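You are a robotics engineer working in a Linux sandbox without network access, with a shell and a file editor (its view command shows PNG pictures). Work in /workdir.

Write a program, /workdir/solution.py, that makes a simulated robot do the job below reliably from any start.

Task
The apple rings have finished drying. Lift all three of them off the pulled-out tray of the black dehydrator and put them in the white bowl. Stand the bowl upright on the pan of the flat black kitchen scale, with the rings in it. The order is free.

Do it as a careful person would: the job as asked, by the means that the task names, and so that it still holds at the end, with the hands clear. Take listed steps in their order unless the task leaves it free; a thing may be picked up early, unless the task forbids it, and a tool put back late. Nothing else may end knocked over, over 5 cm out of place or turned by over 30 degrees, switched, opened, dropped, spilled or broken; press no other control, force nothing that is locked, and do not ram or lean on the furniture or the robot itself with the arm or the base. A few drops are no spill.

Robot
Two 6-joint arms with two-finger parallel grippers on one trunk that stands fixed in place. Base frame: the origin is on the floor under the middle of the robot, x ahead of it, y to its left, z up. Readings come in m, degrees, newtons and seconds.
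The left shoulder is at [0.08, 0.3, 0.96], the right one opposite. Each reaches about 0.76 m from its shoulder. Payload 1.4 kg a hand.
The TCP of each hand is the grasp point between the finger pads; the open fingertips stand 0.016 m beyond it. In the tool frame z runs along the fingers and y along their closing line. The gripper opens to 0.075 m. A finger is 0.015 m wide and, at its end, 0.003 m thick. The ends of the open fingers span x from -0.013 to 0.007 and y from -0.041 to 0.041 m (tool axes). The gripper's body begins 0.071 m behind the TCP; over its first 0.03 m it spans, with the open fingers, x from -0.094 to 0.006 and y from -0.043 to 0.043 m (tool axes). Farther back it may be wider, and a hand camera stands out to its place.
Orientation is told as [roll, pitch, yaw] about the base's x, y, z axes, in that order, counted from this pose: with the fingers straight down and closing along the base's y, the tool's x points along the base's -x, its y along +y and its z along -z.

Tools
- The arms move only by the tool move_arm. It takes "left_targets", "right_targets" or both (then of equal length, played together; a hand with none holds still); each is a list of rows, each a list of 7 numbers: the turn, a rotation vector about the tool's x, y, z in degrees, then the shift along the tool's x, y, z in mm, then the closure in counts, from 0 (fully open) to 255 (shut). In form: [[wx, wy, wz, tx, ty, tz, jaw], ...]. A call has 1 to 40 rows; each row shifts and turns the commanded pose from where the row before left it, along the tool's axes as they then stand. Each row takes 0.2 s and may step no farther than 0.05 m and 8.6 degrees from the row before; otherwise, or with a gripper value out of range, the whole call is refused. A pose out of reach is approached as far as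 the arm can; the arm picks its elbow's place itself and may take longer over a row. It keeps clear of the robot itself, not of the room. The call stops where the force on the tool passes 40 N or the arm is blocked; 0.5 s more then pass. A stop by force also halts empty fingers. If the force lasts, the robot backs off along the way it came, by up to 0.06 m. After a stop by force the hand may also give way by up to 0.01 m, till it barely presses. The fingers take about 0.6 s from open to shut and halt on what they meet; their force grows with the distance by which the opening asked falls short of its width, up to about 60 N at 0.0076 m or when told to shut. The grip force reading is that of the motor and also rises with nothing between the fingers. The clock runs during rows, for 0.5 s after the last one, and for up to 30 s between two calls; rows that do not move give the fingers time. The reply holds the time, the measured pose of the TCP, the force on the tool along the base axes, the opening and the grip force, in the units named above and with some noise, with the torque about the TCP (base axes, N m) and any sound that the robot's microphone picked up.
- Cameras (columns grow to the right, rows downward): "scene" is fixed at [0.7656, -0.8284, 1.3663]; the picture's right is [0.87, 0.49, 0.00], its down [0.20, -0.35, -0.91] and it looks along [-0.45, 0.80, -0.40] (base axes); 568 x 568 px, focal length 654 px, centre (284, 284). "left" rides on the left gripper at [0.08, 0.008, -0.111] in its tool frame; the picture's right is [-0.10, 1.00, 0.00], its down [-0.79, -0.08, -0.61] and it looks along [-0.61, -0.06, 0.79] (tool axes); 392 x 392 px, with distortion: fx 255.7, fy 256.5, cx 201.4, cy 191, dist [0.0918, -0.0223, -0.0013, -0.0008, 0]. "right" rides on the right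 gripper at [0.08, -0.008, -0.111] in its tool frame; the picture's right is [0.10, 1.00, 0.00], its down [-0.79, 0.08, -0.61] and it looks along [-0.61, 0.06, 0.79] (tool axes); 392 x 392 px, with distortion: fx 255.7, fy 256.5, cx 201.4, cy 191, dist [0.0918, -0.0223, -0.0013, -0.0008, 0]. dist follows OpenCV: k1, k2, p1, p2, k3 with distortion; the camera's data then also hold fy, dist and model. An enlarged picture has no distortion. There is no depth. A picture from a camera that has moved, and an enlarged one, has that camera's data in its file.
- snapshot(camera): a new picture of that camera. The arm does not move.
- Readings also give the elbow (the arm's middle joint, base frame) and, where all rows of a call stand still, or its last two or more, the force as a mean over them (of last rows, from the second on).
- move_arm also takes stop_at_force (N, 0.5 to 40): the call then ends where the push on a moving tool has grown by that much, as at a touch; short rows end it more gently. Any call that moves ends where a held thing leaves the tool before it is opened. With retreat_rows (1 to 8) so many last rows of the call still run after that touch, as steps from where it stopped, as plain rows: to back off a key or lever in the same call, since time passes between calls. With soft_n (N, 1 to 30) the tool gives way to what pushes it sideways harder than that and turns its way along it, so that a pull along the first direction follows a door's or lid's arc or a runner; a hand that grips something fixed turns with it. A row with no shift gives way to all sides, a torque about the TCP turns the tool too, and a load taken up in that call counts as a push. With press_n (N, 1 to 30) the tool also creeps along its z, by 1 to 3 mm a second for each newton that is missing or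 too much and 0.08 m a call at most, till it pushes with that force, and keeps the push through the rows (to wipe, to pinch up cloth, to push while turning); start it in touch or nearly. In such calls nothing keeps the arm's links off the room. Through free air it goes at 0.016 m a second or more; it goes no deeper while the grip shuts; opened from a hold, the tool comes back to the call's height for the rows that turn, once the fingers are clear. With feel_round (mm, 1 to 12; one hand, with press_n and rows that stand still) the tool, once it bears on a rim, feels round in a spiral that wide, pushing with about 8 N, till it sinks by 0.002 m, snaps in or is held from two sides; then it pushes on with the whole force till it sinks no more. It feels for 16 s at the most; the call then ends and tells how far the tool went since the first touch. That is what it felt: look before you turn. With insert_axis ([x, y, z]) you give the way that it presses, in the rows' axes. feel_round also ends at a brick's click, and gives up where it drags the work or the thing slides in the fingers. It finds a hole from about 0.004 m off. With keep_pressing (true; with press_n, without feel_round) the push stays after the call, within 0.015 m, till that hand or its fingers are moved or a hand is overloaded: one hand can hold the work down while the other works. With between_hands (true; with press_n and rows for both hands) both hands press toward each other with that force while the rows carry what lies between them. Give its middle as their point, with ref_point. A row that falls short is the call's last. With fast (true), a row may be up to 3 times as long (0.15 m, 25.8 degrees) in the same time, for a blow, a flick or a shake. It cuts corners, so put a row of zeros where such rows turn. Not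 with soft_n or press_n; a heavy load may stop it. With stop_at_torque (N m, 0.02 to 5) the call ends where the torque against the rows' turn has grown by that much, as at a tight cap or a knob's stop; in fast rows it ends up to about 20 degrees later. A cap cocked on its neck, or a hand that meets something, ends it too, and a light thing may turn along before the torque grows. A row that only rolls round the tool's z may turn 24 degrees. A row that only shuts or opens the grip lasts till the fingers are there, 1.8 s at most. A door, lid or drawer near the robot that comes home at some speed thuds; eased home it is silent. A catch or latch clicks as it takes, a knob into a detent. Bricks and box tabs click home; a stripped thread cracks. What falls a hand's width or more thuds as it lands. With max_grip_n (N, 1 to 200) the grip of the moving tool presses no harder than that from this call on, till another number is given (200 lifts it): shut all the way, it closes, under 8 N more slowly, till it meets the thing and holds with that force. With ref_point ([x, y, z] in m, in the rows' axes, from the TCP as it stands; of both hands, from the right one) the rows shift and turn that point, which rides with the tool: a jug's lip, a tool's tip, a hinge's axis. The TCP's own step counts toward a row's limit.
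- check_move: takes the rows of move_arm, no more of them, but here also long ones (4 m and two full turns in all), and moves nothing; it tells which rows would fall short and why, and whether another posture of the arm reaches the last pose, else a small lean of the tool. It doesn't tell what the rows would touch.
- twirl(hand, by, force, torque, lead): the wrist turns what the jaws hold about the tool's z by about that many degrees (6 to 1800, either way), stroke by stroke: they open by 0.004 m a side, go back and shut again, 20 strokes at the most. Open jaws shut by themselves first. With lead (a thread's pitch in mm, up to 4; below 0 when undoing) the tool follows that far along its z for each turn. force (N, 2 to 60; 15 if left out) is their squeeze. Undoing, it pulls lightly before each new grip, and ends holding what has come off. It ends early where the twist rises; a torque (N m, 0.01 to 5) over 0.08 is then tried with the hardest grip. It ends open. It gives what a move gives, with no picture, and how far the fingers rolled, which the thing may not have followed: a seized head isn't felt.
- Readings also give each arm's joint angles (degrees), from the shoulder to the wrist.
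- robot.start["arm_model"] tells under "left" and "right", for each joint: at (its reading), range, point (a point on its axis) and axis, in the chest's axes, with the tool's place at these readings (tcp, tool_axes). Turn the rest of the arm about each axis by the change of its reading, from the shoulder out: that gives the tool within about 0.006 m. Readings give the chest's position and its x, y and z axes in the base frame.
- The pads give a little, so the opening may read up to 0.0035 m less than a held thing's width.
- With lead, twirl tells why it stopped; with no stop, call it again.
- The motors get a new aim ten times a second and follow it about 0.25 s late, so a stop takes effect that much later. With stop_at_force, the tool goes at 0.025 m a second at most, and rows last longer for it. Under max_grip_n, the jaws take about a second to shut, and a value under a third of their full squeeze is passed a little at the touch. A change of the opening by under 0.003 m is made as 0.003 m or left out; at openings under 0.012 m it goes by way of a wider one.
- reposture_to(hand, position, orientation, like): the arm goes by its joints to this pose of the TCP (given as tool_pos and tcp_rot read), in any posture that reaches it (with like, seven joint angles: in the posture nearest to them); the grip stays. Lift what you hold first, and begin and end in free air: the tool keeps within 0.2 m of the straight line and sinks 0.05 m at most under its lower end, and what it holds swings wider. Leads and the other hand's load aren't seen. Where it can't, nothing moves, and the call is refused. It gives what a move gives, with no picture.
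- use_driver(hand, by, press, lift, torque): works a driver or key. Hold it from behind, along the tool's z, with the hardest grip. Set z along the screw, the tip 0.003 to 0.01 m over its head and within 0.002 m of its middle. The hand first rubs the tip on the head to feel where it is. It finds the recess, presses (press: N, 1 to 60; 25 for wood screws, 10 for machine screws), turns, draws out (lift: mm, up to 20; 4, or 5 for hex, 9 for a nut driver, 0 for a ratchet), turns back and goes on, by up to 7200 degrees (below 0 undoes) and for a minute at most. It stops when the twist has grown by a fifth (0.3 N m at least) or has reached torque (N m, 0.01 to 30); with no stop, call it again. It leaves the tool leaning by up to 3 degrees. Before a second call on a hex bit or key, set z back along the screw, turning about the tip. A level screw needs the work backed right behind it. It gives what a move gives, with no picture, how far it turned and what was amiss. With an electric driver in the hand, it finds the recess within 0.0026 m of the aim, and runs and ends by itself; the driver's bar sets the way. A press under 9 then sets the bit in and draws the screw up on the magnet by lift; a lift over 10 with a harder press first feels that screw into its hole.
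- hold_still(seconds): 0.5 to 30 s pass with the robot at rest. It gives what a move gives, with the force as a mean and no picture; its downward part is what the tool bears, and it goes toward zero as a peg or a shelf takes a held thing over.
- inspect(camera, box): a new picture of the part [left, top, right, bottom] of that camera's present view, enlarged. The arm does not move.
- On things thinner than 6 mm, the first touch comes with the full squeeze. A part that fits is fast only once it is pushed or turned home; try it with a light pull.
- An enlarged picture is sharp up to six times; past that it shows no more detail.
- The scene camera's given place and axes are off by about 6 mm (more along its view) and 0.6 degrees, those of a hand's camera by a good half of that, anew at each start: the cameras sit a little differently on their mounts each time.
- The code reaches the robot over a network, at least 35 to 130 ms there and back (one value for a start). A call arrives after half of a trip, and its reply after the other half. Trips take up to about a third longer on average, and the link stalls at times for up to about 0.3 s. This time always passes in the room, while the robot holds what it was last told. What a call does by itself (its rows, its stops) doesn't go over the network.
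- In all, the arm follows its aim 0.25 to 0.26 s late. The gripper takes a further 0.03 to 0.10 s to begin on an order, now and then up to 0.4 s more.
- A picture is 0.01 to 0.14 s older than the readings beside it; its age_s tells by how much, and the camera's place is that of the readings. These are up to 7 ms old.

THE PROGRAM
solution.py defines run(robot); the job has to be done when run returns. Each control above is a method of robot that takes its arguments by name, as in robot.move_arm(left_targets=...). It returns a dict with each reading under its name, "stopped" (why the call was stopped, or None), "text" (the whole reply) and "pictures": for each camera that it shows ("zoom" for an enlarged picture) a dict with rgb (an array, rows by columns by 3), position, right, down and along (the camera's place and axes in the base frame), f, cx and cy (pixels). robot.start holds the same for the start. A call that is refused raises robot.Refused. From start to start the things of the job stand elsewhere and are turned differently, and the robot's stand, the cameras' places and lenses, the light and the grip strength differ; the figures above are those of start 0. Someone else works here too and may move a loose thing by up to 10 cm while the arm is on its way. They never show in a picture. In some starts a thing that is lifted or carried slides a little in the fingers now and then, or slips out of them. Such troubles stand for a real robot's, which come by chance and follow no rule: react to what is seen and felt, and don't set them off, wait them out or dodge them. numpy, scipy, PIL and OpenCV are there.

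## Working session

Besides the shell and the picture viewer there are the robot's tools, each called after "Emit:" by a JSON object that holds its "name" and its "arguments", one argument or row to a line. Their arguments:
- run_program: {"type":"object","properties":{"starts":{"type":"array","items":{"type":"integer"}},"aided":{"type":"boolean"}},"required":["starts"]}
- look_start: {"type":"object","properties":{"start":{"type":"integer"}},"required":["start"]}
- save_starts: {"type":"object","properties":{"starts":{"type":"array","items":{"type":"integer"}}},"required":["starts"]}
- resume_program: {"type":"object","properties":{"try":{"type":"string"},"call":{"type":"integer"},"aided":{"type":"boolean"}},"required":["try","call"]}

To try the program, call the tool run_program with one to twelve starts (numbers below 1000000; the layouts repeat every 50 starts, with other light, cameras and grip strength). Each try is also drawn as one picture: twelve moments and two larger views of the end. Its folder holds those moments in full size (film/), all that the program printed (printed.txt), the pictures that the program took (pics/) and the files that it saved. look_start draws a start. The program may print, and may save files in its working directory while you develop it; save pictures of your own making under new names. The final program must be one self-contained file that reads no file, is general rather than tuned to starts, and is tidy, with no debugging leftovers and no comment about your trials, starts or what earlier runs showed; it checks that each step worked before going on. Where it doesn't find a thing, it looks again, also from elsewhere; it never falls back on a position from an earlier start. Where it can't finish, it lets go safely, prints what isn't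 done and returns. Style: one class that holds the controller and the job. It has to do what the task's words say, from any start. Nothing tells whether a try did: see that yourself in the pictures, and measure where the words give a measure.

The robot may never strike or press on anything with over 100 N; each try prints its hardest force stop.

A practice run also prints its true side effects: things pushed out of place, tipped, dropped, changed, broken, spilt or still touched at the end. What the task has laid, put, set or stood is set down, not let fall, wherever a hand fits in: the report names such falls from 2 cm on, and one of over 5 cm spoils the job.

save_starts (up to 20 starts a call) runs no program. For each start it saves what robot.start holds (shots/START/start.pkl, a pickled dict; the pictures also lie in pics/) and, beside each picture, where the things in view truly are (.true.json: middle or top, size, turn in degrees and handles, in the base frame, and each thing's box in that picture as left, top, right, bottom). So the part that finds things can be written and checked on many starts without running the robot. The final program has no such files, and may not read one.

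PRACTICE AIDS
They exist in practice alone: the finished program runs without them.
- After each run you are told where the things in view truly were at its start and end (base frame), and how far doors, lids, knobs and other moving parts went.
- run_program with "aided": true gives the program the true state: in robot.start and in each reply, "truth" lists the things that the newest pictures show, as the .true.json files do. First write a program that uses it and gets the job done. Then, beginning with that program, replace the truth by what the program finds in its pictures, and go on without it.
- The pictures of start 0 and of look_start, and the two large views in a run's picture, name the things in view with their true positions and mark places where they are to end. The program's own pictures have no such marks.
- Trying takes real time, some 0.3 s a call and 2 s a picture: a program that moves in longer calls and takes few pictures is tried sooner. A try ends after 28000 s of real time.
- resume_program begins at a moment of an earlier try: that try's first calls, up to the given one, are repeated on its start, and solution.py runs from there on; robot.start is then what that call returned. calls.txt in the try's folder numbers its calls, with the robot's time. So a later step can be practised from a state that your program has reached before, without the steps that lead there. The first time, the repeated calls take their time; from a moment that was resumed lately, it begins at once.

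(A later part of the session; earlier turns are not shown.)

```bash
cd /workdir/dev && cat p_see.py
```

```text
    # ------------------------------------------------------------------ pictures

    def _snapshot(self, camera):
        picture = self.robot.snapshot(camera=camera)["pictures"][camera]
        if camera in HANDS:
            self._calibrate(camera, picture)
        return self._view(camera, picture)

    @staticmethod
    def _camera_axes(picture):
        return Rotation.from_matrix(np.column_stack([picture[k] for k in ("right", "down", "along")])).as_matrix()

    def _view(self, camera, picture):
        """A picture with its camera's pose; a hand's camera is corrected and its gripper masked."""
        axes = self._camera_axes(picture)
        view = SimpleNamespace(
            camera=camera, rgb=np.asarray(picture["rgb"], np.float32), edges={},
            axes=axes, origin=np.array(picture["position"], float),
            focal=np.array([picture["f"], picture.get("fy", picture["f"])]),
            centre=np.array([picture["cx"], picture["cy"]]), dist=np.array(picture.get("dist", np.zeros(5))))
        view.free = np.ones(view.rgb.shape[:2], np.uint8)
        if camera in HANDS:
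            arm = self.arms[camera]
            read = axes @ arm.camera_axes.T
            view.tcp = view.origin - read @ arm.camera_given
            view.tool = self._lean(camera, view.tcp) @ read
            view.axes = view.tool @ arm.camera_axes
            view.origin = view.tcp + view.tool @ arm.camera_place
            finger = FINGER_HULL + [0.0, self._opening(camera) / 2, 0.0]
            for hull in (finger, finger * [1, -1, 1], BODY_HULL):
                self._mask(view, view.tcp + hull @ view.tool.T)
        return view

    def _mask_bowl(self, view, bowl):
        walls = [radius * self._circle(24)[1] + z * UP for radius, z in BOWL_PROFILE]
        self._mask(view, bowl.place + np.vstack(walls) @ self._frames(bowl.pose[None])[0])

    def _mask(self, view, points):
        """Marks what the convex body through these points covers as hidden."""
        hull = cv2.convexHull(np.round(self._project(view, points)).astype(np.int32))
        cv2.fillConvexPoly(view.free, hull, 0)
        cv2.polylines(view.free, [hull], True, 0, 5)

    @staticmethod
    def _project(view, points):
        local = (points - view.origin) @ view.axes
        depth = np.maximum(local[..., 2], 0.005)
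        x, y = local[..., 0] / depth, local[..., 1] / depth
        k1, k2, p1, p2, k3 = view.dist
        r2 = np.minimum(x * x + y * y, 2.0)
        gain = 1 + r2 * (k1 + r2 * (k2 + r2 * k3)) + 2 * p1 * y + 2 * p2 * x
        return np.stack([x * gain + p2 * r2, y * gain + p1 * r2], -1) * view.focal + view.centre

    @staticmethod
    def _lookup(image, pixels):
        """The image's values at these pixels, zero outside it."""
        col, row = np.round(pixels[..., 0]).astype(int), np.round(pixels[..., 1]).astype(int)
        inside = (col >= 2) & (row >= 2) & (col < image.shape[1] - 2) & (row < image.shape[0] - 2)
        values = image[np.where(inside, row, 0), np.where(inside, col, 0)]
        return values * inside.reshape(inside.shape + (1,) * (image.ndim - 2))

    @staticmethod
    def _edges(view, model):
        """The model's mix of colours, and the distance to its nearest edge for each of 16 directions.

        The first 16 maps tell light-to-dark from dark-to-light, the last 16 do not.
        """
        if model.name not in view.edges:
            image = cv2.GaussianBlur(np.maximum(view.rgb @ np.float32(model.mix), 0), (0, 0), 0.7)
            soft = cv2.GaussianBlur(np.sqrt(image + 10), (0, 0), 0.8) * 100
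            gx, gy = cv2.Sobel(soft, cv2.CV_32F, 1, 0), cv2.Sobel(soft, cv2.CV_32F, 0, 1)
            found = cv2.Canny(gx.astype(np.int16), gy.astype(np.int16), 35, 70, L2gradient=True) > 0
            if model.pale:
                width, level = model.pale
                pale = cv2.erode(view.rgb[..., 1], np.ones((width, width), np.uint8)) > level
                found &= cv2.dilate(np.uint8(pale), np.ones((width + 6, width + 6), np.uint8)) > 0
            angle = np.arctan2(gy, gx)
            maps = [cv2.distanceTransform(np.uint8(~(found & (np.cos(angle - k * np.pi / 8) > 0.93))), cv2.DIST_L2, 3)
                    for k in range(16)]
            maps += [np.minimum(maps[k], maps[k - 8]) for k in range(16)]
            view.edges[model.name] = image, np.minimum(maps, 1000)
        return view.edges[model.name]

    # ------------------------------------------------------------------ outlines
    # An outline takes poses (rows of x, y, z, two slopes of the thing's axis, further
    # values) and gives short segments, anticlockwise from above, and for each whether the
    # inside is lighter (1), darker (-1) or either (0), and whether it can be seen.

    @staticmethod
    def _frames(poses, yaw=0.0):
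        axis = np.column_stack([poses[:, 3:5], np.ones(len(poses))])
        axis /= np.linalg.norm(axis, axis=1, keepdims=True)
        yaw = np.broadcast_to(yaw, len(poses))
        side = np.cross(axis, np.column_stack([np.cos(yaw), np.sin(yaw), 0 * yaw]))
        side /= np.linalg.norm(side, axis=1, keepdims=True)
        return np.stack([np.cross(side, axis), side, axis], 1)

    @staticmethod
    def _circle(count):
        turn = np.linspace(0, 2 * np.pi, count + 1)
        return turn, np.column_stack([np.cos(turn), np.sin(turn), 0 * turn])

    @staticmethod
    def _polyline(corners, counts):
        pieces = [np.linspace(a, b, n, endpoint=False) for a, b, n in zip(corners, corners[1:], counts)]
        return np.vstack(pieces + [corners[-1]])

    def _ring_outline(self, view, poses, detail):
        turn, circle = self._circle(20 * detail)
        radius = RING_RADIUS + poses[:, 5:6] * np.cos(5 * turn) + poses[:, 6:7] * np.sin(5 * turn)
        points = poses[:, None, :3] + (radius[..., None] * circle) @ self._frames(poses)
        return points[:, :-1], points[:, 1:], np.ones(len(turn) - 1), True

    def _bowl_outline(self, view, poses, detail):
        frames = self._frames(poses)
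        axis = frames[:, 2]
        rim = poses[:, None, :3] + (self._circle(24 * detail)[1] * BOWL_RADIUS + UP * BOWL_RIM_Z) @ frames
        middle = poses[:, :3] + axis * BOWL_SPHERE_Z
        sight = view.origin - middle
        ratio = np.minimum(BOWL_RADIUS / np.linalg.norm(sight, axis=1), 0.99)[:, None, None]
        sight /= np.linalg.norm(sight, axis=1, keepdims=True)
        side = np.cross(axis, sight)
        side /= np.linalg.norm(side, axis=1, keepdims=True)
        turn = np.linspace(-1.5, 1.5, 12 * detail + 1)[:, None]
        round_it = np.sin(turn) * side[:, None] - np.cos(turn) * np.cross(sight, side)[:, None]
        wall = middle[:, None] + BOWL_RADIUS * (ratio * sight[:, None] + np.sqrt(1 - ratio ** 2) * round_it)
        height = ((wall[:, 1:] + wall[:, :-1]) / 2 - poses[:, None, :3]) @ axis[..., None]
        shown = np.hstack([np.ones((len(poses), 24 * detail), bool), abs(height[..., 0] - 0.037) < 0.025])
        near_rim = ((rim[:, 1:] - middle[:, None]) * sight[:, None]).sum(-1) > 0.02
        sign = np.hstack([near_rim, np.zeros((len(poses), 12 * detail))])
        return np.hstack([rim[:, :-1], wall[:, :-1]]), np.hstack([rim[:, 1:], wall[:, 1:]]), sign, shown

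    def _scale_outline(self, view, poses, detail):
        corners = [np.r_[(SCALE_HALF - SCALE_CORNER_RADIUS) * [np.sign(np.cos(a)), np.sign(np.sin(a))], 0.0]
                   + SCALE_CORNER_RADIUS * np.array([np.cos(a + b), np.sin(a + b), 0.0])
                   for a in np.radians([45, 135, 225, 315]) for b in np.radians([-45, -15, 15, 45])]
        body = self._polyline(corners + corners[:1], [1, 1, 1, 4 * detail, 1, 1, 1, 3 * detail] * 2)
        display = self._polyline(np.c_[SCALE_DISPLAY[[0, 1, 2, 3, 0]], np.zeros(5)], [detail, 3 * detail] * 2)
        frames = self._frames(poses, poses[:, 5])
        first, last = (poses[:, None, :3] + np.vstack([body[part], display[part]]) @ frames
                       for part in (slice(None, -1), slice(1, None)))
        sign = np.r_[-np.ones(len(body) - 1), np.ones(len(display) - 1)]
        facing = (np.cross(last - first, UP) * (view.origin - first)).sum(-1) > 0
        flank = 0.005 * (facing & (sign < 0))[..., None] * UP
        return first - flank, last - flank, sign, True

    def _finger_outline(self, view, poses, detail):
        finger = self._polyline(FINGER_OUTLINE + [0.0, FULL_OPENING / 2, 0.0], [14, 1, 2, 5, 6])
        other = finger[::-1] * [1, -1, 1]
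        first, last = (view.tcp + (np.vstack([finger[part], other[part]]) + poses[:, None]) @ view.tool.T
                       for part in (slice(None, -1), slice(1, None)))
        return first, last, -np.ones(first.shape[1]), True

    def _segments(self, view, model, poses, detail):
        """An outline in the picture: its points, their inward normals, signs and visibility."""
        first, last, sign, shown = model.outline(view, poses, detail)
        first, last = self._project(view, first), self._project(view, last)
        along = last - first
        normals = np.stack([along[..., 1], -along[..., 0]], -1)
        normals /= np.linalg.norm(normals, axis=-1, keepdims=True) + 1e-9
        pixels = (first + last) / 2
        return pixels, normals, np.broadcast_to(sign, pixels.shape[:2]), shown & (self._lookup(view.free, pixels) > 0)

    def _match(self, view, model, poses, slack, detail=1):
        """For each pose: how well each outline point lies on an edge (0 to 1), and whether it is in sight."""
        distances = self._edges(view, model)[1]
        pixels, normals, sign, shown = self._segments(view, model, poses, detail)
        direction = np.round(np.arctan2(normals[..., 1], normals[..., 0]) * 8 / np.pi).astype(int)
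        layer = (direction + 8 * (sign < 0)) % 16 + 16 * (sign == 0)
        col, row = (np.where(shown, np.round(pixels[..., k]), 0).astype(int) for k in (0, 1))
        return np.maximum(1 - (distances[layer, row, col] / slack) ** 2, 0) * shown, shown

    def _fit(self, view, model, pose, spread, reaches):
        """Draws an outline onto the edges near it; spread says how far each value may stray."""
        image = self._edges(view, model)[0]
        spread = np.asarray(spread, float)
        offset = np.zeros(len(spread))
        for reach in reaches:
            poses = pose + (offset + np.vstack([0 * offset, 0.001 * np.eye(len(spread))])) * spread
            pixels, normals, sign, shown = self._segments(view, model, poses, 3)
            pixels, normals, sign = pixels[:, shown[0]], normals[0, shown[0]], sign[0, shown[0], None]
            if len(sign) < 12:
                break
            steps = np.arange(-reach - 0.5, reach + 0.6, 0.25)
            probes = np.float32(pixels[0][:, None] + normals[:, None] * steps[:, None])
            profile = cv2.remap(image, probes, None, cv2.INTER_LINEAR, borderMode=cv2.BORDER_REPLICATE)
            slope, steps = profile[:, 4:] - profile[:, :-4], steps[2:-2]
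            slope = np.where(sign == 0, abs(slope), slope * sign)
            best = (slope * np.exp(-0.25 * (steps / reach) ** 2)).argmax(1)
            strength = np.clip(slope[np.arange(len(best)), best] / 6, 0, 1) * (best > 0) * (best < len(steps) - 1)
            jacobian = ((pixels[1:] - pixels[0]) * normals).sum(-1).T / 0.001
            change = np.zeros(len(spread))
            for _ in range(5):
                weight = strength / (1 + ((steps[best] - jacobian @ change) * 4 / reach) ** 2) ** 1.5
                change = np.linalg.solve(jacobian.T * weight @ jacobian + np.eye(len(spread)),
                                         jacobian.T * weight @ steps[best] - offset)
            offset += change
        pose = pose + offset * spread
        hits, shown = self._match(view, model, pose[None], 2.0, 3)
        return SimpleNamespace(pose=pose, place=pose[:3], axis=self._frames(pose[None])[0, 2] if len(pose) > 3 else UP,
                               view=view, hits=hits[0], shown=shown[0],
                               support=hits.sum() / max(shown.sum(), 0.6 * shown.size))

    def _guesses(self, view, model, slopes, height, near, within):
        """Poses that cover the view at about this height, each with the pixels it may be off by."""
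        poses, slacks = [], []
        size, farthest = view.free.shape[0], 0.6 if view.camera in HANDS else 2.0
        for distance in np.exp(np.arange(np.log(0.08), np.log(farthest), model.step / model.radius)):
            slack = max(model.step * view.focal[0] / distance, 3.0)
            margin = 0.5 * model.radius * view.focal[0] / distance
            pixels = np.stack(np.meshgrid(*[np.arange(-margin, size + margin, slack)] * 2), -1).reshape(-1, 2)
            rays = np.c_[(pixels - view.centre) / view.focal, np.ones(len(pixels))] @ view.axes.T
            places = view.origin + distance * rays / np.linalg.norm(rays, axis=1, keepdims=True)
            keep = (abs(places[:, 2] - height) < HEIGHT_DOUBT) & (view.origin[2] - places[:, 2] > 0.27 * distance)
            keep &= ((places[:, :2] > WORK_ZONE[0]) & (places[:, :2] < WORK_ZONE[1])).all(1)
            if near is not None:
                keep &= np.linalg.norm(places[:, :2] - near[:2], axis=1) < within
            for rest in model.rests:
                for slope in slopes:
                    poses.append(np.c_[places[keep], np.tile([*slope, *rest], (keep.sum(), 1))])
                    slacks.append(np.full((keep.sum(), 1), slack))
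        return np.vstack(poses), np.vstack(slacks)

    def _best_fits(self, view, model, poses, slacks):
        """Fits the most promising of these guesses, no two alike; gives the fits, the clearest first."""
        scores = np.zeros(len(poses))
        for first in range(0, len(poses), 4000):
            part = slice(first, first + 4000)
            hits, shown = self._match(view, model, poses[part], slacks[part])
            scores[part] = hits.sum(1) / np.maximum(shown.sum(1), 0.7 * shown.shape[1])
        fits = []
        while len(fits) < 24 and scores.max(initial=0) > 0.3:
            best = scores.argmax()
            apart, slack = poses - poses[best], slacks[best, 0]
            scores[(np.linalg.norm(apart[:, :3], axis=1) < 0.008) & (abs(apart[:, 5:]).sum(1) < 0.5)] = 0
            fits.append(self._fit(view, model, poses[best], model.spread, (1.5 * slack, slack, 3, 2, 2)))
        return sorted(fits, key=lambda fit: -fit.support)

    def _find(self, view, model, near=None, within=0.14):
        """All things of one kind in the view, the clearest first: those that lie level or, failing that, askew."""
        height = model.height if near is None else near[2]
        level = np.outer(model.nods, view.axes[:2, 2])
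        askew = [tilt * way[:2] for tilt in model.tilts for way in self._circle(8)[1][1:]]
        found = []
        for slopes, steepest, support in ((level, 0.28, 0.0), (askew, 1.5 * max(model.tilts, default=0), 0.68)):
            if found or not len(slopes):
                break
            for fit in self._best_fits(view, model, *self._guesses(view, model, slopes, height, near, within)):
                fresh = all(self._beside(view, fit.place, other.place) > 0.5 * model.radius for other in found)
                likely = abs(fit.place[2] - height) < HEIGHT_DOUBT + 0.02 and np.linalg.norm(fit.pose[3:5]) < steepest
                if fresh and likely and fit.support > support and model.check(view, fit):
                    found.append(fit)
        return found

    def _find_held_bowl(self, view):
        """The bowl's wall is part of a sphere, so between the fingers it can turn but hardly shift."""
        shifts, slopes = np.arange(-0.012, 0.013, 0.003), np.arange(-0.33, 0.34, 0.03)
        poses = np.stack(np.meshgrid(shifts, 0.0, shifts, slopes, slopes), -1).reshape(-1, 5)
        spheres = view.tcp + (HELD_BOWL_SPHERE + poses[:, :3]) @ view.tool.T
        poses[:, :3] = spheres - BOWL_SPHERE_Z * self._frames(poses)[:, 2]
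        fits = self._best_fits(view, self.models.bowl, poses, np.full((len(poses), 1), 6.0))
        return fits[0] if fits and fits[0].support > 0.45 else None

    @staticmethod
    def _beside(view, places, other):
        """How far these places lie beside the line of sight to the other one."""
        sight = (other - view.origin) / np.linalg.norm(other - view.origin)
        return np.linalg.norm(np.cross(places - other, sight), axis=-1)

    def _colours(self, view, points):
        pixels = self._project(view, points)
        return self._lookup(view.rgb, pixels)[self._lookup(view.free, pixels) > 0]

    @staticmethod
    def _red(colours):
        return colours[:, 0] > 1.35 * colours[:, 1:].max(1) + 4

    @staticmethod
    def _edge_on(view, place, axis):
        """Whether a circle is seen so flat that any straight edge would pass for it."""
        return (view.origin - place) @ axis < 0.2 * np.linalg.norm(view.origin - place)

    def _is_ring(self, view, fit):
        """A pale face with red skin along the side that is turned to the camera."""
        circle = self._circle(36)[1] @ self._frames(fit.pose[None])[0]
        sight = np.cross(fit.axis, np.cross(view.origin - fit.place, fit.axis))
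        near_side = circle[circle @ sight > 0.4 * np.linalg.norm(sight)]
        skin = self._colours(view, fit.place + near_side * RING_RADIUS - fit.axis * 0.0035)
        face = self._colours(view, fit.place + circle * 0.021)
        if fit.support < 0.6 or fit.shown.mean() < 0.55 or len(skin) < 4 or len(face) < 12:
            return False
        if self._edge_on(view, fit.place, fit.axis):
            return False
        return self._red(skin).mean() > 0.4 and np.median(face[:, 1] / (face[:, 0] + 1)) > 0.75

    def _is_bowl(self, view, fit):
        mouth = fit.place + fit.axis * BOWL_RIM_Z
        inside = self._colours(view, mouth + self._circle(24)[1] * 0.055)
        if fit.support < 0.55 or fit.shown.mean() < 0.4 or len(inside) < 6 or self._edge_on(view, mouth, fit.axis):
            return False
        red, green, blue = np.median(inside, 0)
        return green > 70 and blue > 0.55 * red

    def _is_scale(self, view, fit):
        """The body's outline, and a light display inside the one that the last 24 points make up."""
        frame = self._frames(fit.pose[None], fit.pose[5])[0]
        display = self._colours(view, fit.place + (SCALE_DISPLAY.mean(0) @ frame[:2]) + 0.009 * self._circle(16)[1])
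        if fit.support < 0.58 or fit.shown.mean() < 0.4 or len(display) < 6:
            return False
        return fit.hits[-24:].sum() > 0.6 * max(fit.shown[-24:].sum(), 12) and np.percentile(display[:, 1], 70) > 75

    def _models(self):
        """For each kind of thing: its outline, its test, how to search for it and from where to look at it."""
        def model(name, outline, **special):
            usual = dict(mix=(0.3, 0.4, 0.3), pale=None, rests=[()], nods=[-0.06, 0.0, 0.06], tilts=[],
                         focus=np.zeros(3), distance=0.26)
            return SimpleNamespace(name=name, outline=outline, **{**usual, **special})

        spread = [0.02, 0.02, 0.02, 0.07, 0.07]
        return SimpleNamespace(
            ring=model("ring", self._ring_outline, check=self._is_ring, radius=RING_RADIUS, step=0.003,
                       height=COUNTER_Z + 0.02, mix=(0.0, 1.3, -0.6), pale=(3, 85), rests=[(0.0, 0.0)],
                       tilts=[0.27, 0.58, 1.0], spread=spread + [0.001, 0.001]),
            bowl=model("bowl", self._bowl_outline, check=self._is_bowl, radius=BOWL_RADIUS, step=0.004,
                       height=COUNTER_Z + 0.005, pale=(7, 55), tilts=[0.15, 0.3], spread=spread, focus=0.045 * UP),
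            scale=model("scale", self._scale_outline, check=self._is_scale, radius=0.12, step=0.007,
                        height=COUNTER_Z + SCALE_HEIGHT, rests=np.radians(np.arange(-90, 91, 6))[:, None],
                        nods=[0.0], spread=spread + [0.1], focus=np.array([-0.055, 0.0, 0.0]), distance=0.29),
            fingers=model("fingers", self._finger_outline, mix=(1.0, 0.0, 0.0)))

    def _calibrate(self, hand, picture):
        """Finds where the camera truly sits, once a picture shows both open fingertips clearly."""
        arm = self.arms[hand]
        if arm.calibrated or self._opening(hand) < FULL_OPENING - 0.001:
            return
        view = self._view(hand, picture)
        view.free[:] = 1
        steps = np.arange(-0.01, 0.0101, 0.00125)
        shifts = np.stack(np.meshgrid(steps, steps, steps), -1).reshape(-1, 3)
        shift = shifts[self._match(view, self.models.fingers, shifts, 3.0)[0].sum(1).argmax()]
        fit = self._fit(view, self.models.fingers, shift, [0.01] * 3, (3, 2, 2))
        if min(half.mean() for half in np.split(fit.hits, 2)) > 0.55:
            arm.camera_place, arm.calibrated = arm.camera_given - fit.place, True
```

```bash
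cd /workdir/dev && head -c 29000 p_job.py
```

```text
    # ------------------------------------------------------------------ looking

    def _face(self, hand, place, distance):
        """Takes the hand to where its camera sees this place clear of the fingers, as steeply as it can."""
        for tilt in range(15, 46, 5):
            axes = self._pointing(self._azimuth(hand, place), tilt)
            tcp = place - axes @ (self.arms[hand].camera_place + distance * CLEAR_SIGHT)
            tcp[2] = max(tcp[2], TRAVEL_Z)
            if self._at_ease(hand, tcp, axes):
                break
        self._travel(hand, self._drawn_in(hand, tcp, axes), axes)

    def _see(self, view, model, near=None, within=0.14):
        """Finds things at rest.  They lie level, so a tilt they seem to have corrects the hand's lean."""
        fits = self._find(view, model, near, within)
        if near is not None and model is self.models.ring:
            fits.sort(key=lambda fit: self._gap(fit.place, near))
        if fits and view.camera in HANDS:
            arm = self.arms[view.camera]
            correction = Rotation.from_rotvec(np.cross(fits[0].axis, UP)).as_matrix()
            turn = self._turn("z", self._azimuth(view.camera, view.tcp))
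            lean = turn.T @ correction @ turn @ arm.lean
            if self._angle(lean) < 7:
                arm.lean = lean
                view.tool, view.axes = correction @ view.tool, correction @ view.axes
                view.origin = view.tcp + correction @ (view.origin - view.tcp)
                for fit in fits:
                    fit.axis = correction @ fit.axis
                    fit.pose[:5] = *(view.tcp + correction @ (fit.place - view.tcp)), *(fit.axis[:2] / fit.axis[2])
        return fits

    def _lookouts(self, hand, model, known=None, everywhere=True):
        """Places worth a look: the last known one, what the scene camera shows, then all the counter in reach."""
        if known:
            yield known.place
        for fit in self._find(self._snapshot("scene"), model):
            yield np.r_[fit.place[:2], model.height]
        foot = self.arms[hand].points[0]
        for radius in (0.5, 0.38) if everywhere else ():
            for azimuth in -np.sign(foot[1]) * np.array([25, 0, 48, -20]):
                yield np.r_[foot[:2] + radius * self._turn("z", azimuth)[:2, 0], model.height]

    def _look_for(self, hand, model, known):
        for place in self._lookouts(hand, model, known):
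            self._face(hand, place + self._turn("z", self._azimuth(hand, place)) @ model.focus, model.distance)
            view = self._snapshot(hand)
            if model is self.models.scale and self._bowl_on_pan():
                self._mask_bowl(view, self.bowl)
            fits = self._see(view, model, place, 0.25)
            if fits:
                return fits[0]
        raise RuntimeError(f"the {model.name} is not to be seen")

    def _look_for_bowl(self, hand):
        self.bowl = self._look_for(hand, self.models.bowl, self.bowl)

    def _look_for_scale(self):
        self.scale = self._look_for("right", self.models.scale, self.scale)

    def _note_rings(self, view, near=None):
        """Brings the list of loose rings up to date for the part of the counter that this view shows."""
        found = [ring for ring in self._see(view, self.models.ring, near, 0.4) if not self._lies_in_bowl(view, ring.place)]
        hidden = [ring for ring in self.loose_rings
                  if not self._lookup(view.free, self._project(view, ring.place + 0.04 * self._circle(8)[1])).all()
                  and all(self._gap(ring.place, new.place) > 0.05 for new in found)]
        self.loose_rings = found + hidden
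        return found

    def _other_rings(self, ring):
        return [other for other in self.loose_rings if self._gap(other.place, ring.place) > 0.04]

    def _lies_in_bowl(self, view, ring):
        around = self._colours(view, ring + 0.042 * self._circle(24)[1])
        if len(around) and np.percentile(around[:, 1], 30) < 50:
            return False
        bowls = self._find(view, self.models.bowl, ring - 0.015 * UP, 0.06) or [self.bowl]
        return self._gap(bowls[0].place, ring) < 0.055

    def _look_for_rings(self):
        """Looks from one place after another until a loose ring turns up; in earnest while some are missing."""
        for hand in HANDS:
            self._take_over(hand)
            for place in self._lookouts(hand, self.models.ring, everywhere=self.rings_in_bowl < RING_COUNT):
                if self._gap(place, self.bowl.place) > 0.055:
                    self._face(hand, place, self.models.ring.distance)
                    if self._note_rings(self._snapshot(hand)):
                        return
        self.counter_searched = True

    def _bowl_shows_rings(self):
        """Whether the last view of the bowl has red skin in it."""
        pile = [RING_RADIUS * self._circle(36)[1] + height * UP for height in np.arange(0.004, 0.034, 0.002)]
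        return self._red(self._colours(self.bowl.view, self.bowl.place + np.vstack(pile))).sum() > 3

    def _take_over(self, hand):
        """Clears the other hand out of the way."""
        self._park("left" if hand == "right" else "right")

    # ------------------------------------------------------------------ the rings

    def _ring_grip(self, hand, ring):
        """A pose with the fingertips down on either side of the ring and clear of other things, or None.

        The hand comes straight from its shoulder, unless that has failed here or the ring lies askew.
        """
        missed = [miss.azimuth for miss in self.missed_grips
                  if miss.hand == hand and self._gap(miss.place, ring.place) < 0.025]
        if len(missed) > 4:
            return None
        choices = []
        for swing in (0, 15, -15, 30, -30, 45, -45, 60, -60):
            azimuth = self._azimuth(hand, ring.place) + swing
            _, across, upward = ring.axis @ self._turn("z", azimuth)
            roll = -np.degrees(np.arctan2(across, upward))
            drawback = abs(swing) + 5 * max(abs(roll) - 7, 0) + sum(100 for old in missed if abs(old - azimuth) < 22)
            choices.append((drawback, azimuth, roll))
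        for _, azimuth, roll in sorted(choices, key=lambda choice: choice[0]):
            gripper = ring.place + GRIPPER_FOOTPRINT @ self._turn("z", azimuth).T
            if self._gap(gripper, self.bowl.place).min() < BOWL_RADIUS + 0.005:
                continue
            if any(self._gap(gripper[:2], other.place).min() < RING_RADIUS + 0.004 for other in self._other_rings(ring)):
                continue
            for tilt, short in ((38, 0), (42, 0), (45, 0), (48, 0), (48, 0.006)):
                axes = self._pointing(azimuth, tilt, roll)
                place = ring.place - PINCH_DEPTH * ring.axis - short * self._outward(hand, ring.place) - axes @ FINGERTIP
                if self._at_ease(hand, place, axes):
                    return SimpleNamespace(place=place, axes=axes, azimuth=azimuth)
        return None

    def _ring_drop(self, hand, most_tilt=50):
        """Places for the TCP over the bowl and low inside it, and the tool's axes there; or None."""
        bowl = self.bowl.place
        outward = self._outward(hand, bowl)
        for tilt in range(34, most_tilt + 1, 2):
            axes = self._pointing(self._azimuth(hand, bowl), tilt)
            beyond = min(0.003 + 0.0011 * (tilt - 34), 0.014)
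            height = 0.021 + 0.0004 * (tilt - 34) + 0.004 * self.rings_in_bowl
            inside = bowl + beyond * outward + height * UP - axes @ FINGERTIP
            over = bowl - 0.02 * outward + (BOWL_RIM_Z + 0.018) * UP - axes @ FINGERTIP
            if self._at_ease(hand, inside, axes, 0.004) and self._at_ease(hand, over, axes, 0.004):
                return over, inside, axes
        return None

    def _hover_over(self, hand, ring):
        """Closes in on a ring, looking again at each stage; gives it as last seen, and the pose to grip it in."""
        self._face(hand, ring.place, self.models.ring.distance)
        self.loose_rings = self._other_rings(ring)
        found = self._note_rings(self._snapshot(hand), ring.place)
        hover = 0.05
        for _ in range(7):
            if not found:
                raise RuntimeError("a ring is no longer where it was seen")
            ring = found[0]
            grip = self._ring_grip(hand, ring)
            if grip is None:
                raise RuntimeError(f"the {hand} hand cannot get at a ring")
            if hover == 0:
                return ring, grip
            self._travel(hand, self._drawn_in(hand, grip.place + hover * ring.axis, grip.axes), grip.axes, within=0.004)
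            self.loose_rings = self._other_rings(ring)
            found = self._see(self._snapshot(hand), self.models.ring, ring.place)
            if found:
                moved = np.linalg.norm(found[0].place - ring.place)
                hover = 0.05 if moved > 0.03 else 0.022 if moved > 0.005 or hover > 0.03 else 0
                self.loose_rings = [found[0]] + self._other_rings(found[0])
        raise RuntimeError("the hand does not come to rest over a ring")

    def _pick_ring(self, hand, ring):
        self.counter_searched = False
        ring, grip = self._hover_over(hand, ring)
        self._go(hand, grip.place, grip.axes, within=0.0018, pace=0.008)
        self.missed_grips.append(SimpleNamespace(hand=hand, place=ring.place, azimuth=grip.azimuth))
        face = ring.place + 0.02 * self._circle(24)[1] @ self._frames(ring.pose[None])[0]
        colours = self._colours(self._snapshot(hand), face)
        if np.sum(colours[:, 1] > 70) < 0.6 * len(colours) or np.linalg.norm(self._pose(hand)[0] - grip.place) > 0.008:
            raise RuntimeError("the fingers did not come down round the ring")
        self._grip(hand, 0.0, RING_GRIP_N)
        self.arms[hand].held = SimpleNamespace(name="ring", place=grip.place, axes=grip.axes, width=(0.045, 0.068))
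        self._check_hold(hand)
        self._go(hand, self._drawn_in(hand, grip.place + 0.028 * UP, grip.axes), grip.axes, within=0.006, pace=0.01)
        self._check_hold(hand)
        self.missed_grips.pop()
        self.loose_rings = self._other_rings(ring)

    def _check_hold(self, hand):
        held = self.arms[hand].held
        if not held.width[0] < self._opening(hand) < held.width[1]:
            raise RuntimeError(f"the {held.name} is not between the fingers")

    def _put_ring(self, hand):
        """Carries the ring low along the tray, lifts it over the rim and lets it go just above the bottom."""
        for _ in range(4):
            drop = self._ring_drop(hand)
            if drop is None:
                raise RuntimeError(f"the {hand} hand cannot reach into the bowl")
            over, inside, axes = drop
            place = self._pose(hand)[0]
            if place[1] - over[1] > 0.19:
                place = np.array([place[0], over[1] + 0.15, max(place[2], over[2] - 0.035)])
                self._go(hand, place, self._pointing(self._azimuth(hand, place), 40), pace=0.025)
            self._rise(hand, over[2] + 0.005, pace=0.02)
            self._go(hand, over, axes, within=0.005, pace=0.025)
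            self._check_hold(hand)
            view, expected = self._snapshot(hand), self.bowl.place
            ring = view.tcp + view.tool @ FINGERTIP + 0.035 * self._circle(12)[1]
            self._mask(view, np.vstack([ring - 0.002 * UP, ring + 0.008 * UP]))
            fits = self._see(view, self.models.bowl, expected)
            if fits:
                self.bowl = fits[0]
            else:
                self._look_for_bowl(hand)
            if fits and np.linalg.norm(self.bowl.place - expected) < 0.012:
                break
        else:
            raise RuntimeError("the hand does not come to rest over the bowl")
        over, inside, axes = self._ring_drop(hand) or drop
        self._go(hand, inside, axes, within=0.003, pace=0.01)
        self._check_hold(hand)
        self._grip(hand, self._opening(hand) + 0.008)
        self.arms[hand].held = None
        self.rings_in_bowl += 1
        self._go(hand, inside - 0.085 * axes[:, 2] + 0.012 * UP, axes, pace=0.015)
        self._grip(hand, FULL_OPENING)

    # ------------------------------------------------------------------ the bowl

    def _bowl_grip(self):
        """A pose that pinches the near rim: along the wall, or leaning out as far as the reach demands."""
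        bowl, stance = self.bowl.place, Rotation.from_rotvec(np.cross(UP, self.bowl.axis)).as_matrix()
        place = bowl + stance @ ((BOWL_WALL - BOWL_RADIUS) * self._outward("right", bowl) + (BOWL_RIM_Z - 0.011) * UP)
        for tilt in np.arange(BOWL_WALL_SLOPE, 40, 2):
            axes = stance @ self._pointing(self._azimuth("right", bowl), tilt) @ self._turn("z", 90)
            if self._at_ease("right", place, axes, sag=0.02):
                break
        return place, axes

    def _pick_bowl(self):
        self._grip("right", 0.045)
        for _ in range(5):
            expected = self.bowl.place
            place, axes = self._bowl_grip()
            self._travel("right", place - 0.035 * axes[:, 2] + 0.02 * UP, axes, within=0.005)
            fits = self._see(self._snapshot("right"), self.models.bowl, expected)
            if not fits:
                raise RuntimeError("the bowl went out of sight")
            self.bowl = fits[0]
            if np.linalg.norm(self.bowl.place - expected) < 0.008:
                break
        else:
            raise RuntimeError("the hand does not come to rest over the bowl's rim")
        place, axes = self._bowl_grip()
        self._go("right", place, axes, within=0.003, pace=0.012)
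        self.counter_searched = False
        self._grip("right", 0.0, BOWL_GRIP_N)
        self.arms["right"].held = SimpleNamespace(name="bowl", place=place, axes=axes, width=(0.0015, 0.022), support=0.0)
        self._check_hold("right")
        self._watch_bowl()

    def _hold_bowl_at(self, foot, within, pace):
        """Moves the held bowl until its foot is at this place, as level as the reach allows."""
        held = self.arms["right"].held
        level = self._pointing(self._azimuth("right", foot), BOWL_WALL_SLOPE) @ self._turn("z", 90)
        level = Rotation.from_rotvec(np.cross(level @ held.axis, UP)).as_matrix() @ level
        for tilt in range(0, 20, 2):
            axes = self._tilted_out("right", foot, level, tilt)
            if self._at_ease("right", foot - axes @ held.foot, axes, sag=0.016):
                break
        dip = BOWL_FOOT_RADIUS * np.sin(np.radians(tilt))
        self._go("right", foot + dip * UP - axes @ held.foot, axes, within, pace)
        self._check_hold("right")

    def _watch_bowl(self):
        """Sees how the bowl now sits in the fingers; gives the view, with the bowl masked."""
        view, held = self._snapshot("right"), self.arms["right"].held
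        bowl = self._find_held_bowl(view)
        if bowl is None:
            raise RuntimeError("the bowl does not sit well in the fingers")
        if bowl.support > held.support or np.linalg.norm(bowl.axis @ view.tool - held.axis) > 0.1:
            held.foot, held.axis, held.support = (bowl.place - view.tcp) @ view.tool, bowl.axis @ view.tool, bowl.support
        self._mask_bowl(view, bowl)
        return view

    def _carry_bowl(self, goal, recheck=None):
        """Takes the bowl just clear of the ground to the goal, which recheck may amend from a view on arrival."""
        self._pick_bowl()
        start = self.bowl.place
        height = max(start[2], goal[2]) + 0.016
        self._hold_bowl_at(np.r_[start[:2], height], 0.005, 0.008)
        self._watch_bowl()
        self._hold_bowl_at(np.r_[start[:2], height], 0.005, 0.008)
        self._hold_bowl_at(np.r_[goal[:2], height], 0.005, 0.015)
        view = self._watch_bowl()
        if recheck:
            goal = np.r_[recheck(view)[:2], goal[2]]
            self._hold_bowl_at(np.r_[goal[:2], height], 0.005, 0.015)
        self._set_down("right", height - goal[2])
        self._grip("right", 0.038)
        self.arms["right"].held = None
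        place, axes = self._pose("right")
        self._go("right", place - 0.035 * axes[:, 2] + 0.025 * UP, axes, pace=0.012)
        self._grip("right", FULL_OPENING)
        self.bowl.pose[:3] = goal
        self._look_for_bowl("right")

    def _room_by_tray(self):
        """How far the tray's side lies to the left of the bowl's middle, as the left hand sees it."""
        rings = np.array([ring.place for ring in self.loose_rings])
        ring = rings[self._gap(rings, self.bowl.place).argmin()]
        self._take_over("left")
        self._face("left", 0.4 * ring + 0.6 * self.bowl.place + 0.02 * UP, 0.3)
        view = self._snapshot("left")
        bowl = (self._see(view, self.models.bowl, self.bowl.place) or [self.bowl])[0].place
        along = rings[:, 0].min() + np.arange(-0.04, 0.06, 0.004)
        rooms = np.arange(0.04, ring[1] - bowl[1] - RING_RADIUS, 0.002)
        lines = [self._colours(view, np.array([[x, bowl[1] + room, bowl[2] + TRAY_HEIGHT] for x in along]))
                 for room in rooms]
        light = np.array([np.log(np.percentile(line[:, 1], 30) + 5) if len(line) > 8 else np.nan for line in lines])
        steps = np.nan_to_num([light[k - 5:k].mean() - light[k:k + 5].mean() for k in range(5, len(light) - 4)])
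        return rooms[5 + steps.argmax()] if steps.max(initial=0) > 0.4 else None

    def _loading_place(self):
        """The free spot beside the tray that is nearest to the left arm; the counter reaches as far as the scale."""
        room = self._room_by_tray()
        self._take_over("right")
        self._look_for_scale()
        self._look_for_bowl("right")
        bowl = self.bowl.place
        front = self.scale.place[0] - SCALE_HALF @ abs(self._scale_axes()[0])
        xs = front + BOWL_FOOT_RADIUS + np.arange(0, 0.2, 0.004)
        ys = bowl[1] + (room - BOWL_RADIUS - 0.003 if room else 0.0) - np.arange(0, 0.1, 0.004)
        spots = np.stack(np.meshgrid(xs, ys, self._counter_level()), -1).reshape(-1, 3)
        free = self._gap_to_scale(spots) > 0.065
        for ring in self.loose_rings:
            free &= self._gap(spots, ring.place) > 0.13
        return min(spots[free], key=lambda spot: self._gap(spot, self.arms["left"].points[0]), default=bowl)

    def _bring_bowl(self):
        """Stands the bowl where the left hand reaches into it with ease, unless it is about there already."""
        spot = self._loading_place()
        foot = self.arms["left"].points[0]
        if self._gap(spot, foot) < self._gap(self.bowl.place, foot) - 0.012:
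            self._carry_bowl(spot)
        self.bowl_brought_to = self.bowl.place

    # ------------------------------------------------------------------ the scale

    def _scale_axes(self):
        return self._turn("z", np.degrees(self.scale.pose[5]))[:, :2]

    def _gap_to_scale(self, places):
        beyond = abs((places - self.scale.place) @ self._scale_axes()) - SCALE_HALF
        return np.linalg.norm(np.maximum(beyond, 0), axis=-1)

    def _counter_level(self):
        """The counter's height as the right arm reads it, taken from where it sees the bowl stand."""
        return self.bowl.place[2] - SCALE_HEIGHT * (self._gap_to_scale(self.bowl.place) == 0)

    def _pan(self):
        return self.scale.place + PAN_OFFSET * self._scale_axes()[:, 0]

    def _bowl_on_pan(self):
        return bool(self.bowl and self.scale and self.bowl.axis[2] > 0.99
                    and self._gap(self.bowl.place, self._pan()) < PAN_HALF - BOWL_FOOT_RADIUS - 0.011)

    def _pan_beneath(self, view):
        """The pan's middle as seen past the held bowl.  An unseen scale is trusted only if it proved to have stayed."""
        fits = self._see(view, self.models.scale, self.scale.place)
        if fits:
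            self.scale = fits[0]
        elif self.scale_missed_at is None or self._gap(self.scale_missed_at, self.scale.place) > 0.015:
            self.scale_missed_at = self.scale.place
            raise RuntimeError("the scale is not to be seen beneath the bowl")
        return self._pan()

    def _weigh_bowl(self):
        self._take_over("right")
        self._look_for_scale()
        self._look_for_bowl("right")
        if not self._bowl_on_pan():
            self._carry_bowl(np.r_[self._pan()[:2], self._counter_level() + SCALE_HEIGHT], self._pan_beneath)
            self._look_for_scale()
        if not self._bowl_shows_rings():
            self.rings_in_bowl = 0

    # ------------------------------------------------------------------ the job

    def _advance(self):
        """Does the next thing that is still to be done; tells whether there was one."""
        if self.bowl is None:
            self._take_over("right")
            self._look_for_bowl("right")
        if not self.loose_rings and not self.counter_searched:
            self._look_for_rings()
        for hand in HANDS[::-1] if self._bowl_on_pan() else HANDS:
            rings = [ring for ring in self.loose_rings if self._ring_grip(hand, ring)]
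            brought = self.bowl_brought_to is not None and self._gap(self.bowl.place, self.bowl_brought_to) < 0.03
            if rings and hand == "left" and not brought and not self._ring_drop(hand, most_tilt=42):
                self._bring_bowl()
                return True
            if rings and self._ring_drop(hand):
                self._take_over(hand)
                if self.bowl.view.camera != hand:
                    self._look_for_bowl(hand)
                    return True
                self._pick_ring(hand, min(rings, key=lambda ring: self._gap(ring.place, self.bowl.place)))
                self._put_ring(hand)
                return True
        if not self._bowl_on_pan():
            self._weigh_bowl()
            return True
        return False

    def _put_back(self, hand, held):
        if self._gap(self._pose(hand)[0], held.place) > 0.02:
            self._rise(hand, held.place[2] + (0.035 if held.name == "bowl" else 0.08), pace=0.01)
            above = np.r_[held.place[:2], self._pose(hand)[0][2]]
            self._go(hand, self._drawn_in(hand, above, held.axes), held.axes, within=0.006, pace=0.015)
        if self._pose(hand)[0][2] > held.place[2] + 0.004:
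            self._set_down(hand, self._pose(hand)[0][2] - held.place[2])

    def _let_go(self, hand):
        """Puts back what the hand still holds once its fingers have settled, and lifts it clear."""
        arm = self.arms[hand]
        held, arm.held = arm.held, None
        if held:
            self._play(hand, np.zeros((15, 6)))
            if self._opening(hand) > 0.0015:
                self._put_back(hand, held)
        if arm.jaw == SHUT:
            self._grip(hand, self._opening(hand) + 0.025)
        self._rise(hand, pace=0.02)
        self._grip(hand, FULL_OPENING)

    def _clear_hands(self):
        for hand in HANDS:
            try:
                self._let_go(hand)
                self._park(hand)
            except (RuntimeError, self.robot.Refused) as setback:
                print(f"While drawing back: {setback}.")

    def run(self):
        for hand in HANDS:
            self._calibrate(hand, self.robot.start["pictures"][hand])
        self._clear_hands()
        for _ in range(30):
            try:
                if not self._advance():
                    break
            except (RuntimeError, self.robot.Refused) as setback:
                print(f"Trying again, as {setback}.")
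                self._clear_hands()
        self._clear_hands()
        if self.loose_rings:
            print(f"Not done: {len(self.loose_rings)} of the rings could not be put in the bowl.")
        elif self.rings_in_bowl < RING_COUNT:
            print(f"Not sure: no ring lies about, but only {self.rings_in_bowl} were seen to go into the bowl.")
        if not self._bowl_on_pan():
            print("Not done: the bowl does not stand on the scale's pan.")


def run(robot):
    AppleRingJob(robot).run()
```

```bash
cd /workdir/dev && cat tail_dev.py vw.py tr.sh mk.sh sub.py t_b.py; ls ../runs | tail -30
```

```text
import pickle, sys, time, traceback
np.set_printoptions(precision=1, suppress=True, linewidth=200)
class Spy:
    def __init__(s, r):
        s.r = r; s.start = r.start; s.Refused = r.Refused; s.n = 0; s.truth = r.start.get('truth') or []; s.npic = 0
    def __getattr__(s, k):
        f = getattr(s.r, k)
        def g(**kw):
            rep = f(**kw); s.n += 1
            if rep.get('pictures'): s.truth = rep.get('truth') or []; s.npic += 1
            if rep.get('stopped') or 'ound' in rep.get('text', '').replace('round', ''): TR.write('      TEXT %s\n' % rep['text'].replace('\n', ' | ')[:900])
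            return rep
        return g
TR = open('trace.txt', 'w')
class Dev(AppleRingJob):
    def __init__(s, r):
        s.finds = []; s.depth = 0; s.moves = []
        super().__init__(r)
    def say(s, *a): TR.write('%d t%.0f %s' % (s.robot.n, s.reading['time'], ' ' * s.depth) + ' '.join(str(x) for x in a) + '\n'); TR.flush()
    def _go(s, hand, place, axes, within=0.012, pace=0.04):
        n = s.robot.n
        try: super()._go(hand, place, axes, within, pace)
        finally:
            p, R = s._pose(hand)
            if s.robot.n > n: s.say('go', hand[0], place * 1000, 'tilt%.0f' % np.degrees(np.arccos(-axes[2, 2])), 'n%d' % (s.robot.n - n), 'err', (p - place) * 1000, '%.1fdeg' % s._angle(R @ axes.T), 'trail', (s.arms[hand].aim[0] - p) * 1000, 'w%.1f' % (s._opening(hand) * 1000))
    def _play(s, hand, rows, **o):
        try: super()._play(hand, rows, **o)
        finally: s.moves.append((s.robot.n, hand, s.arms[hand].aim, {k: v for k, v in s.reading.items() if k.startswith(hand) or k in ('time', 'stopped')}))
    def _grip(s, hand, opening, force=None):
        if force and LOOK: s._extra(hand)
        super()._grip(hand, opening, force); s.say('grip', hand[0], round(opening * 1000), '-> w%.1f F%.1f' % (s._opening(hand) * 1000, s.reading[hand + '_gripper_force']))
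    def _extra(s, hand):
        v = s._snapshot(hand); s._keep(v, 'none', None, 0, [])
    def _keep(s, view, name, near, within, fits):
        d = {k: (v.astype(np.uint8) if k == 'rgb' else np.copy(v) if isinstance(v, np.ndarray) else v) for k, v in vars(view).items() if k != 'edges'}
        s.finds.append(dict(n=s.robot.n, view=d, model=name, near=None if near is None else near.copy(), within=within, truth=s.robot.truth, fits=[(f.pose.copy(), f.support) for f in fits]))
    def _find(s, view, model, near=None, within=0.14):
        fits = super()._find(view, model, near, within); name = [k for k, v in vars(s.models).items() if v is model][0]
        s._keep(view, name, near, within, fits)
        tn = dict(ring='apple ring', bowl='used dish', scale='kitchen scale').get(name); dz = dict(ring=.003, bowl=-.034, scale=.009).get(name, 0)
        C = np.array([t['centre'] for t in s.robot.truth if t['name'] == tn and 'centre' in t]).reshape(-1, 3) + [0, 0, dz]
        s.say('FIND', view.camera[0], name, *['%s s%.2f tilt%s' % (f.place * 1000, f.support, np.degrees(f.axis[:2])) + (' e%s;' % ((f.place - C[np.linalg.norm(C - f.place, axis=1).argmin()]) * 1000) if len(C) else ';') for f in fits],
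              *[('true', t['centre'], t.get('tilt')) for t in s.robot.truth if t['name'] == tn and 'centre' in t and ((t.get('tilt') or 0) > 1 or not fits)])
        return fits
    def _find_held_bowl(s, view):
        f = super()._find_held_bowl(view); s._keep(view, 'bowl', None, 0.04, [f] if f else [])
        if not f: return f
        T = [t for t in s.robot.truth if t['name'] == 'used dish' and 'centre' in t]
        s.say('HELD s%.2f' % f.support, 'foot', (f.place - view.tcp) @ view.tool * 1000, 'tilt', np.degrees(f.axis[:2]), *[(t['centre'], t.get('tilt')) for t in T]); return f
    def _bowl_shows_rings(s):
        r = super()._bowl_shows_rings(); s.say('SHOWS', r); return r
    def _room_by_tray(s):
        r = super()._room_by_tray(); s.say('ROOM', r, [round(t['centre'][1] - .185, 3) for t in s.robot.truth if 'drying' in t['name']], [t['centre'] for t in s.robot.truth if t['name'] == 'used dish' and 'centre' in t]); return r
    def _pan_beneath(s, view):
        prior = s.scale.pose.copy(); r = super()._pan_beneath(view); s.finds[-1]['prior'] = prior; s.say('beneath', r * 1000); return r
def _traced(name):
    def f(s, *a, **k):
        s.say(name.upper(), *[x for x in a if isinstance(x, str)]); s.depth += 1
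        try: return getattr(AppleRingJob, name)(s, *a, **k)
        except RuntimeError as e: s.say('!!', e); raise
        finally: s.depth -= 1
    setattr(Dev, name, f)
for _n in ('_pick_ring', '_put_ring', '_bring_bowl', '_weigh_bowl', '_carry_bowl', '_clear_hands', '_look_for_rings'): _traced(_n)
LOOK = False
def run(robot):
    j = Dev(Spy(robot))
    try: j.run()
    finally:
        print('calls', j.robot.n, 'pics', j.robot.npic, 't', j.reading['time'], 'cal', [a.calibrated for a in j.arms.values()])
        pickle.dump(dict(finds=j.finds, moves=j.moves), open('log.pkl', 'wb')); TR.close()

MESS = True
if MESS:
    def _mess_ring(s, hand):
        if not hasattr(s, 'rng'): s.rng = np.random.default_rng(int(np.asarray(s.robot.start['pictures']['scene']['rgb']).sum()))
        if s.rings_in_bowl == 2 and not hasattr(s, 'm1'):
            s.m1 = 1; over, inside, axes = s._ring_drop(hand); p = s._pose(hand)[0]; p = np.array([p[0], over[1] + .15, over[2]])
            s._rise(hand, over[2]); s._go(hand, p, axes); d = s.rng.uniform(.075, .125); u = (p - over) / np.linalg.norm(p - over)
            s._go(hand, over + u * (d - .02), axes, within=.005); s._grip(hand, .075); s.arms[hand].held = None
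            raise RuntimeError('DROPPED ring at %.3f' % d)
        return _put0(s, hand)
    _put0 = Dev._put_ring; Dev._put_ring = _mess_ring
    def _mess_bowl(s, foot, within, pace):
        if s.rings_in_bowl >= 2 and not hasattr(s, 'm2') and s._gap(foot, s.bowl.place) > .1 and hasattr(s, 'rng'):
            s.m2 = 1; d = s.rng.uniform(.085, .115); f = foot + (np.r_[s.bowl.place[:2], foot[2]] - foot) * d / abs(foot[1] - s.bowl.place[1])
            AppleRingJob._hold_bowl_at(s, f, within, pace); s._grip('right', .04); s.arms['right'].held = None
            raise RuntimeError('DROPPED bowl at %.3f' % d)
        return AppleRingJob._hold_bowl_at(s, foot, within, pace)
    Dev._hold_bowl_at = _mess_bowl
import sys,pickle,glob; sys.path.insert(0,'/workdir/dev')
import numpy as np,cv2
from types import SimpleNamespace
from mont import mont
import final
np.set_printoptions(precision=1,suppress=True,linewidth=190)
_st=pickle.load(open('/workdir/shots/0/start.pkl','rb')); J=final.AppleRingJob(SimpleNamespace(start=_st))
def finds(run): return pickle.load(open(f'/workdir/runs/{run}/log.pkl','rb'))['finds']
def view(f):
    v=SimpleNamespace(**f['view']); v.rgb=v.rgb.astype(np.float32); v.edges={}; v.free=v.free.copy(); return v
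def draw(v,model,poses,gamma=.8):
    im=np.ascontiguousarray((255*(v.rgb/255)**gamma).astype(np.uint8))
    cs,_=cv2.findContours(np.uint8(v.free==0),cv2.RETR_LIST,cv2.CHAIN_APPROX_NONE); cv2.drawContours(im,cs,-1,(60,60,255),1)
    for pose in poses:
        px,n,sg,sh=J._segments(v,model,pose[None],3); h=J._match(v,model,pose[None],2.0,3)[0][0]
        for p,hh,s in zip(px[0],h,sh[0]):
            if s: cv2.circle(im,tuple(np.round(p).astype(int).tolist()),1,(0,200,0) if hh>.4 else (255,0,0),-1)
    return im
def show(items,cols=5,size=330,out='/workdir/dev/a.png'):
    ims=[];lab=[]
    for run,ns in items:
        seen=set()
        for f in finds(run):
            if f['n'] in ns and f['n'] not in seen:
                seen.add(f['n']); v=view(f); m=getattr(J.models,f['model'],None)
                ims.append(draw(v,m,[p for p,s in f['fits']])); lab.append(f"{run} {f['n']} {f['model']}")
    mont(ims,cols,size,lab).save(out)
if __name__=='__main__':
    show([(a.split(':')[0],[int(x) for x in a.split(':')[1].split(',')]) for a in sys.argv[1:]])
#!/bin/bash
# tr.sh run from to [width]
awk -v a=$2 -v b=$3 '{ if ($1 ~ /^[0-9]+$/) n=$1+0; if (n>=a && n<=b) print }' /workdir/runs/$1/trace.txt | sed 's/  */ /g; s/\[ /[/g' | cut -c1-${4:-170}
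#!/bin/bash
cd /workdir/dev
cat p_head.py p_init.py p_move.py p_see.py p_job.py > final.py
if [ "$1" = final ]; then cp final.py ../solution.py; else cat final.py tail_dev.py > ../solution.py; fi
python3 -m py_compile ../solution.py && rm -rf ../__pycache__
def sub(f,*pairs):
    f='/workdir/dev/'+f; s=open(f).read()
    for a,b in zip(pairs[::2],pairs[1::2]):
        assert a in s,(f,a); s=s.replace(a,b)
    open(f,'w').write(s)
def between(f,a,b,new):
    f='/workdir/dev/'+f; s=open(f).read(); i=s.index(a); j=s.index(b,i) if b else len(s)
    open(f,'w').write(s[:i]+new+s[j:])
import sys,time; sys.path.insert(0,'/workdir/dev')
from lg import *; from final import *; Job=AppleRingJob; from truth import truth
def draw(J,v,model,fits,im=None):
    im=np.ascontiguousarray(v.rgb.astype(np.uint8)) if im is None else im
    for f in fits:
        px,n,sg,sh=J._segments(v,model,f.pose[None],3)
        for p,h,s in zip(px[0],f.hits,sh[0]):
            if s: cv2.circle(im,tuple(np.round(p).astype(int).tolist()),1,(0,200,0) if h>.4 else (255,0,0),-1)
    return im
def data(cams):
    if 'scene' in cams:
      for s in range(40):
        st=pickle.load(open(f'/workdir/shots/{s}/start.pkl','rb')); J=Job(SimpleNamespace(start=st))
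        yield f'S{s}',J,J._view('scene',st['pictures']['scene']),truth(s)
    if 'hand' in cams:
      for r in ['004_start%d'%s for s in (0,3,10,13,19,12)]+['006_start12']:
        L=load(r); st=L[0][1]; J=Job(SimpleNamespace(start=st)); [J._calibrate(h,st['pictures'][h]) for h in HANDS]
        for i,tag,c,p,last in pics(r):
            if c not in HANDS or i<3: continue
            J.reading=last; yield f'{r[2]}.{r[9:]}.{i}{tag}',J,J._view(c,p),last['truth']
if __name__=='__main__':
  m=sys.argv[1]; z,n={'ring':(.934,'apple ring'),'bowl':(.91,'used dish'),'scale':(.928,'kitchen scale')}[m]
  ims=[];lab=[];tp=[];fp=[];tt=[]
  for name,J,v,T in data(sys.argv[2]):
    model=getattr(J.models,m); C=np.array([t['centre'] for t in T if t['name']==n and 'centre' in t]).reshape(-1,3)
    if len(C): C[:,2]+={'ring':.003,'bowl':-.034,'scale':.009}[m]
    t=time.time(); F=J._find(v,model); tt.append(time.time()-t)
    px=J._project(v,C+[0,0,.05*(m=='bowl')]) if len(C) else np.zeros((0,2)); exp=int((J._lookup(v.free,px)>0).sum())
    err=[J._beside(v,C,f.place).min() if len(C) else 1 for f in F]; good=sum(e<.035 for e in err)
    for e,f in zip(err,F): (tp if e<.035 else fp).append(round(f.support,2))
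    if good<exp or good<len(F) or len(F)>len(C):
        print(name,'exp',exp,' '.join('%.0f(%.2f)'%(e*1000,f.support) for e,f in zip(err,F)))
        if not F:
            ck=model.check; model.check=lambda *a:True; F=J._find(v,model)[:1]; model.check=ck
        ims.append(draw(J,v,model,F)); lab.append(name+' '+' '.join('%.2f'%f.support for f in F))
  print('tp',len(tp),np.sort(tp)[:15].round(2),'fp',np.sort(fp).round(2),'t',np.mean(tt),np.max(tt))
  if ims: mont(ims[:20],5,340,lab).save('a.png')
004_start19
004_start3
005_start12
006_start12
007_start1
008_start10
008_start13
008_start19
008_start3
009_start52
009_start54
009_start55
009_start56
009_start57
009_start58
009_start59
009_start61
009_start64
009_start65
009_start66
009_start67
010_start64
011_start64
012_start64
013_start68
013_start70
013_start72
013_start73
013_start74
013_start75
```

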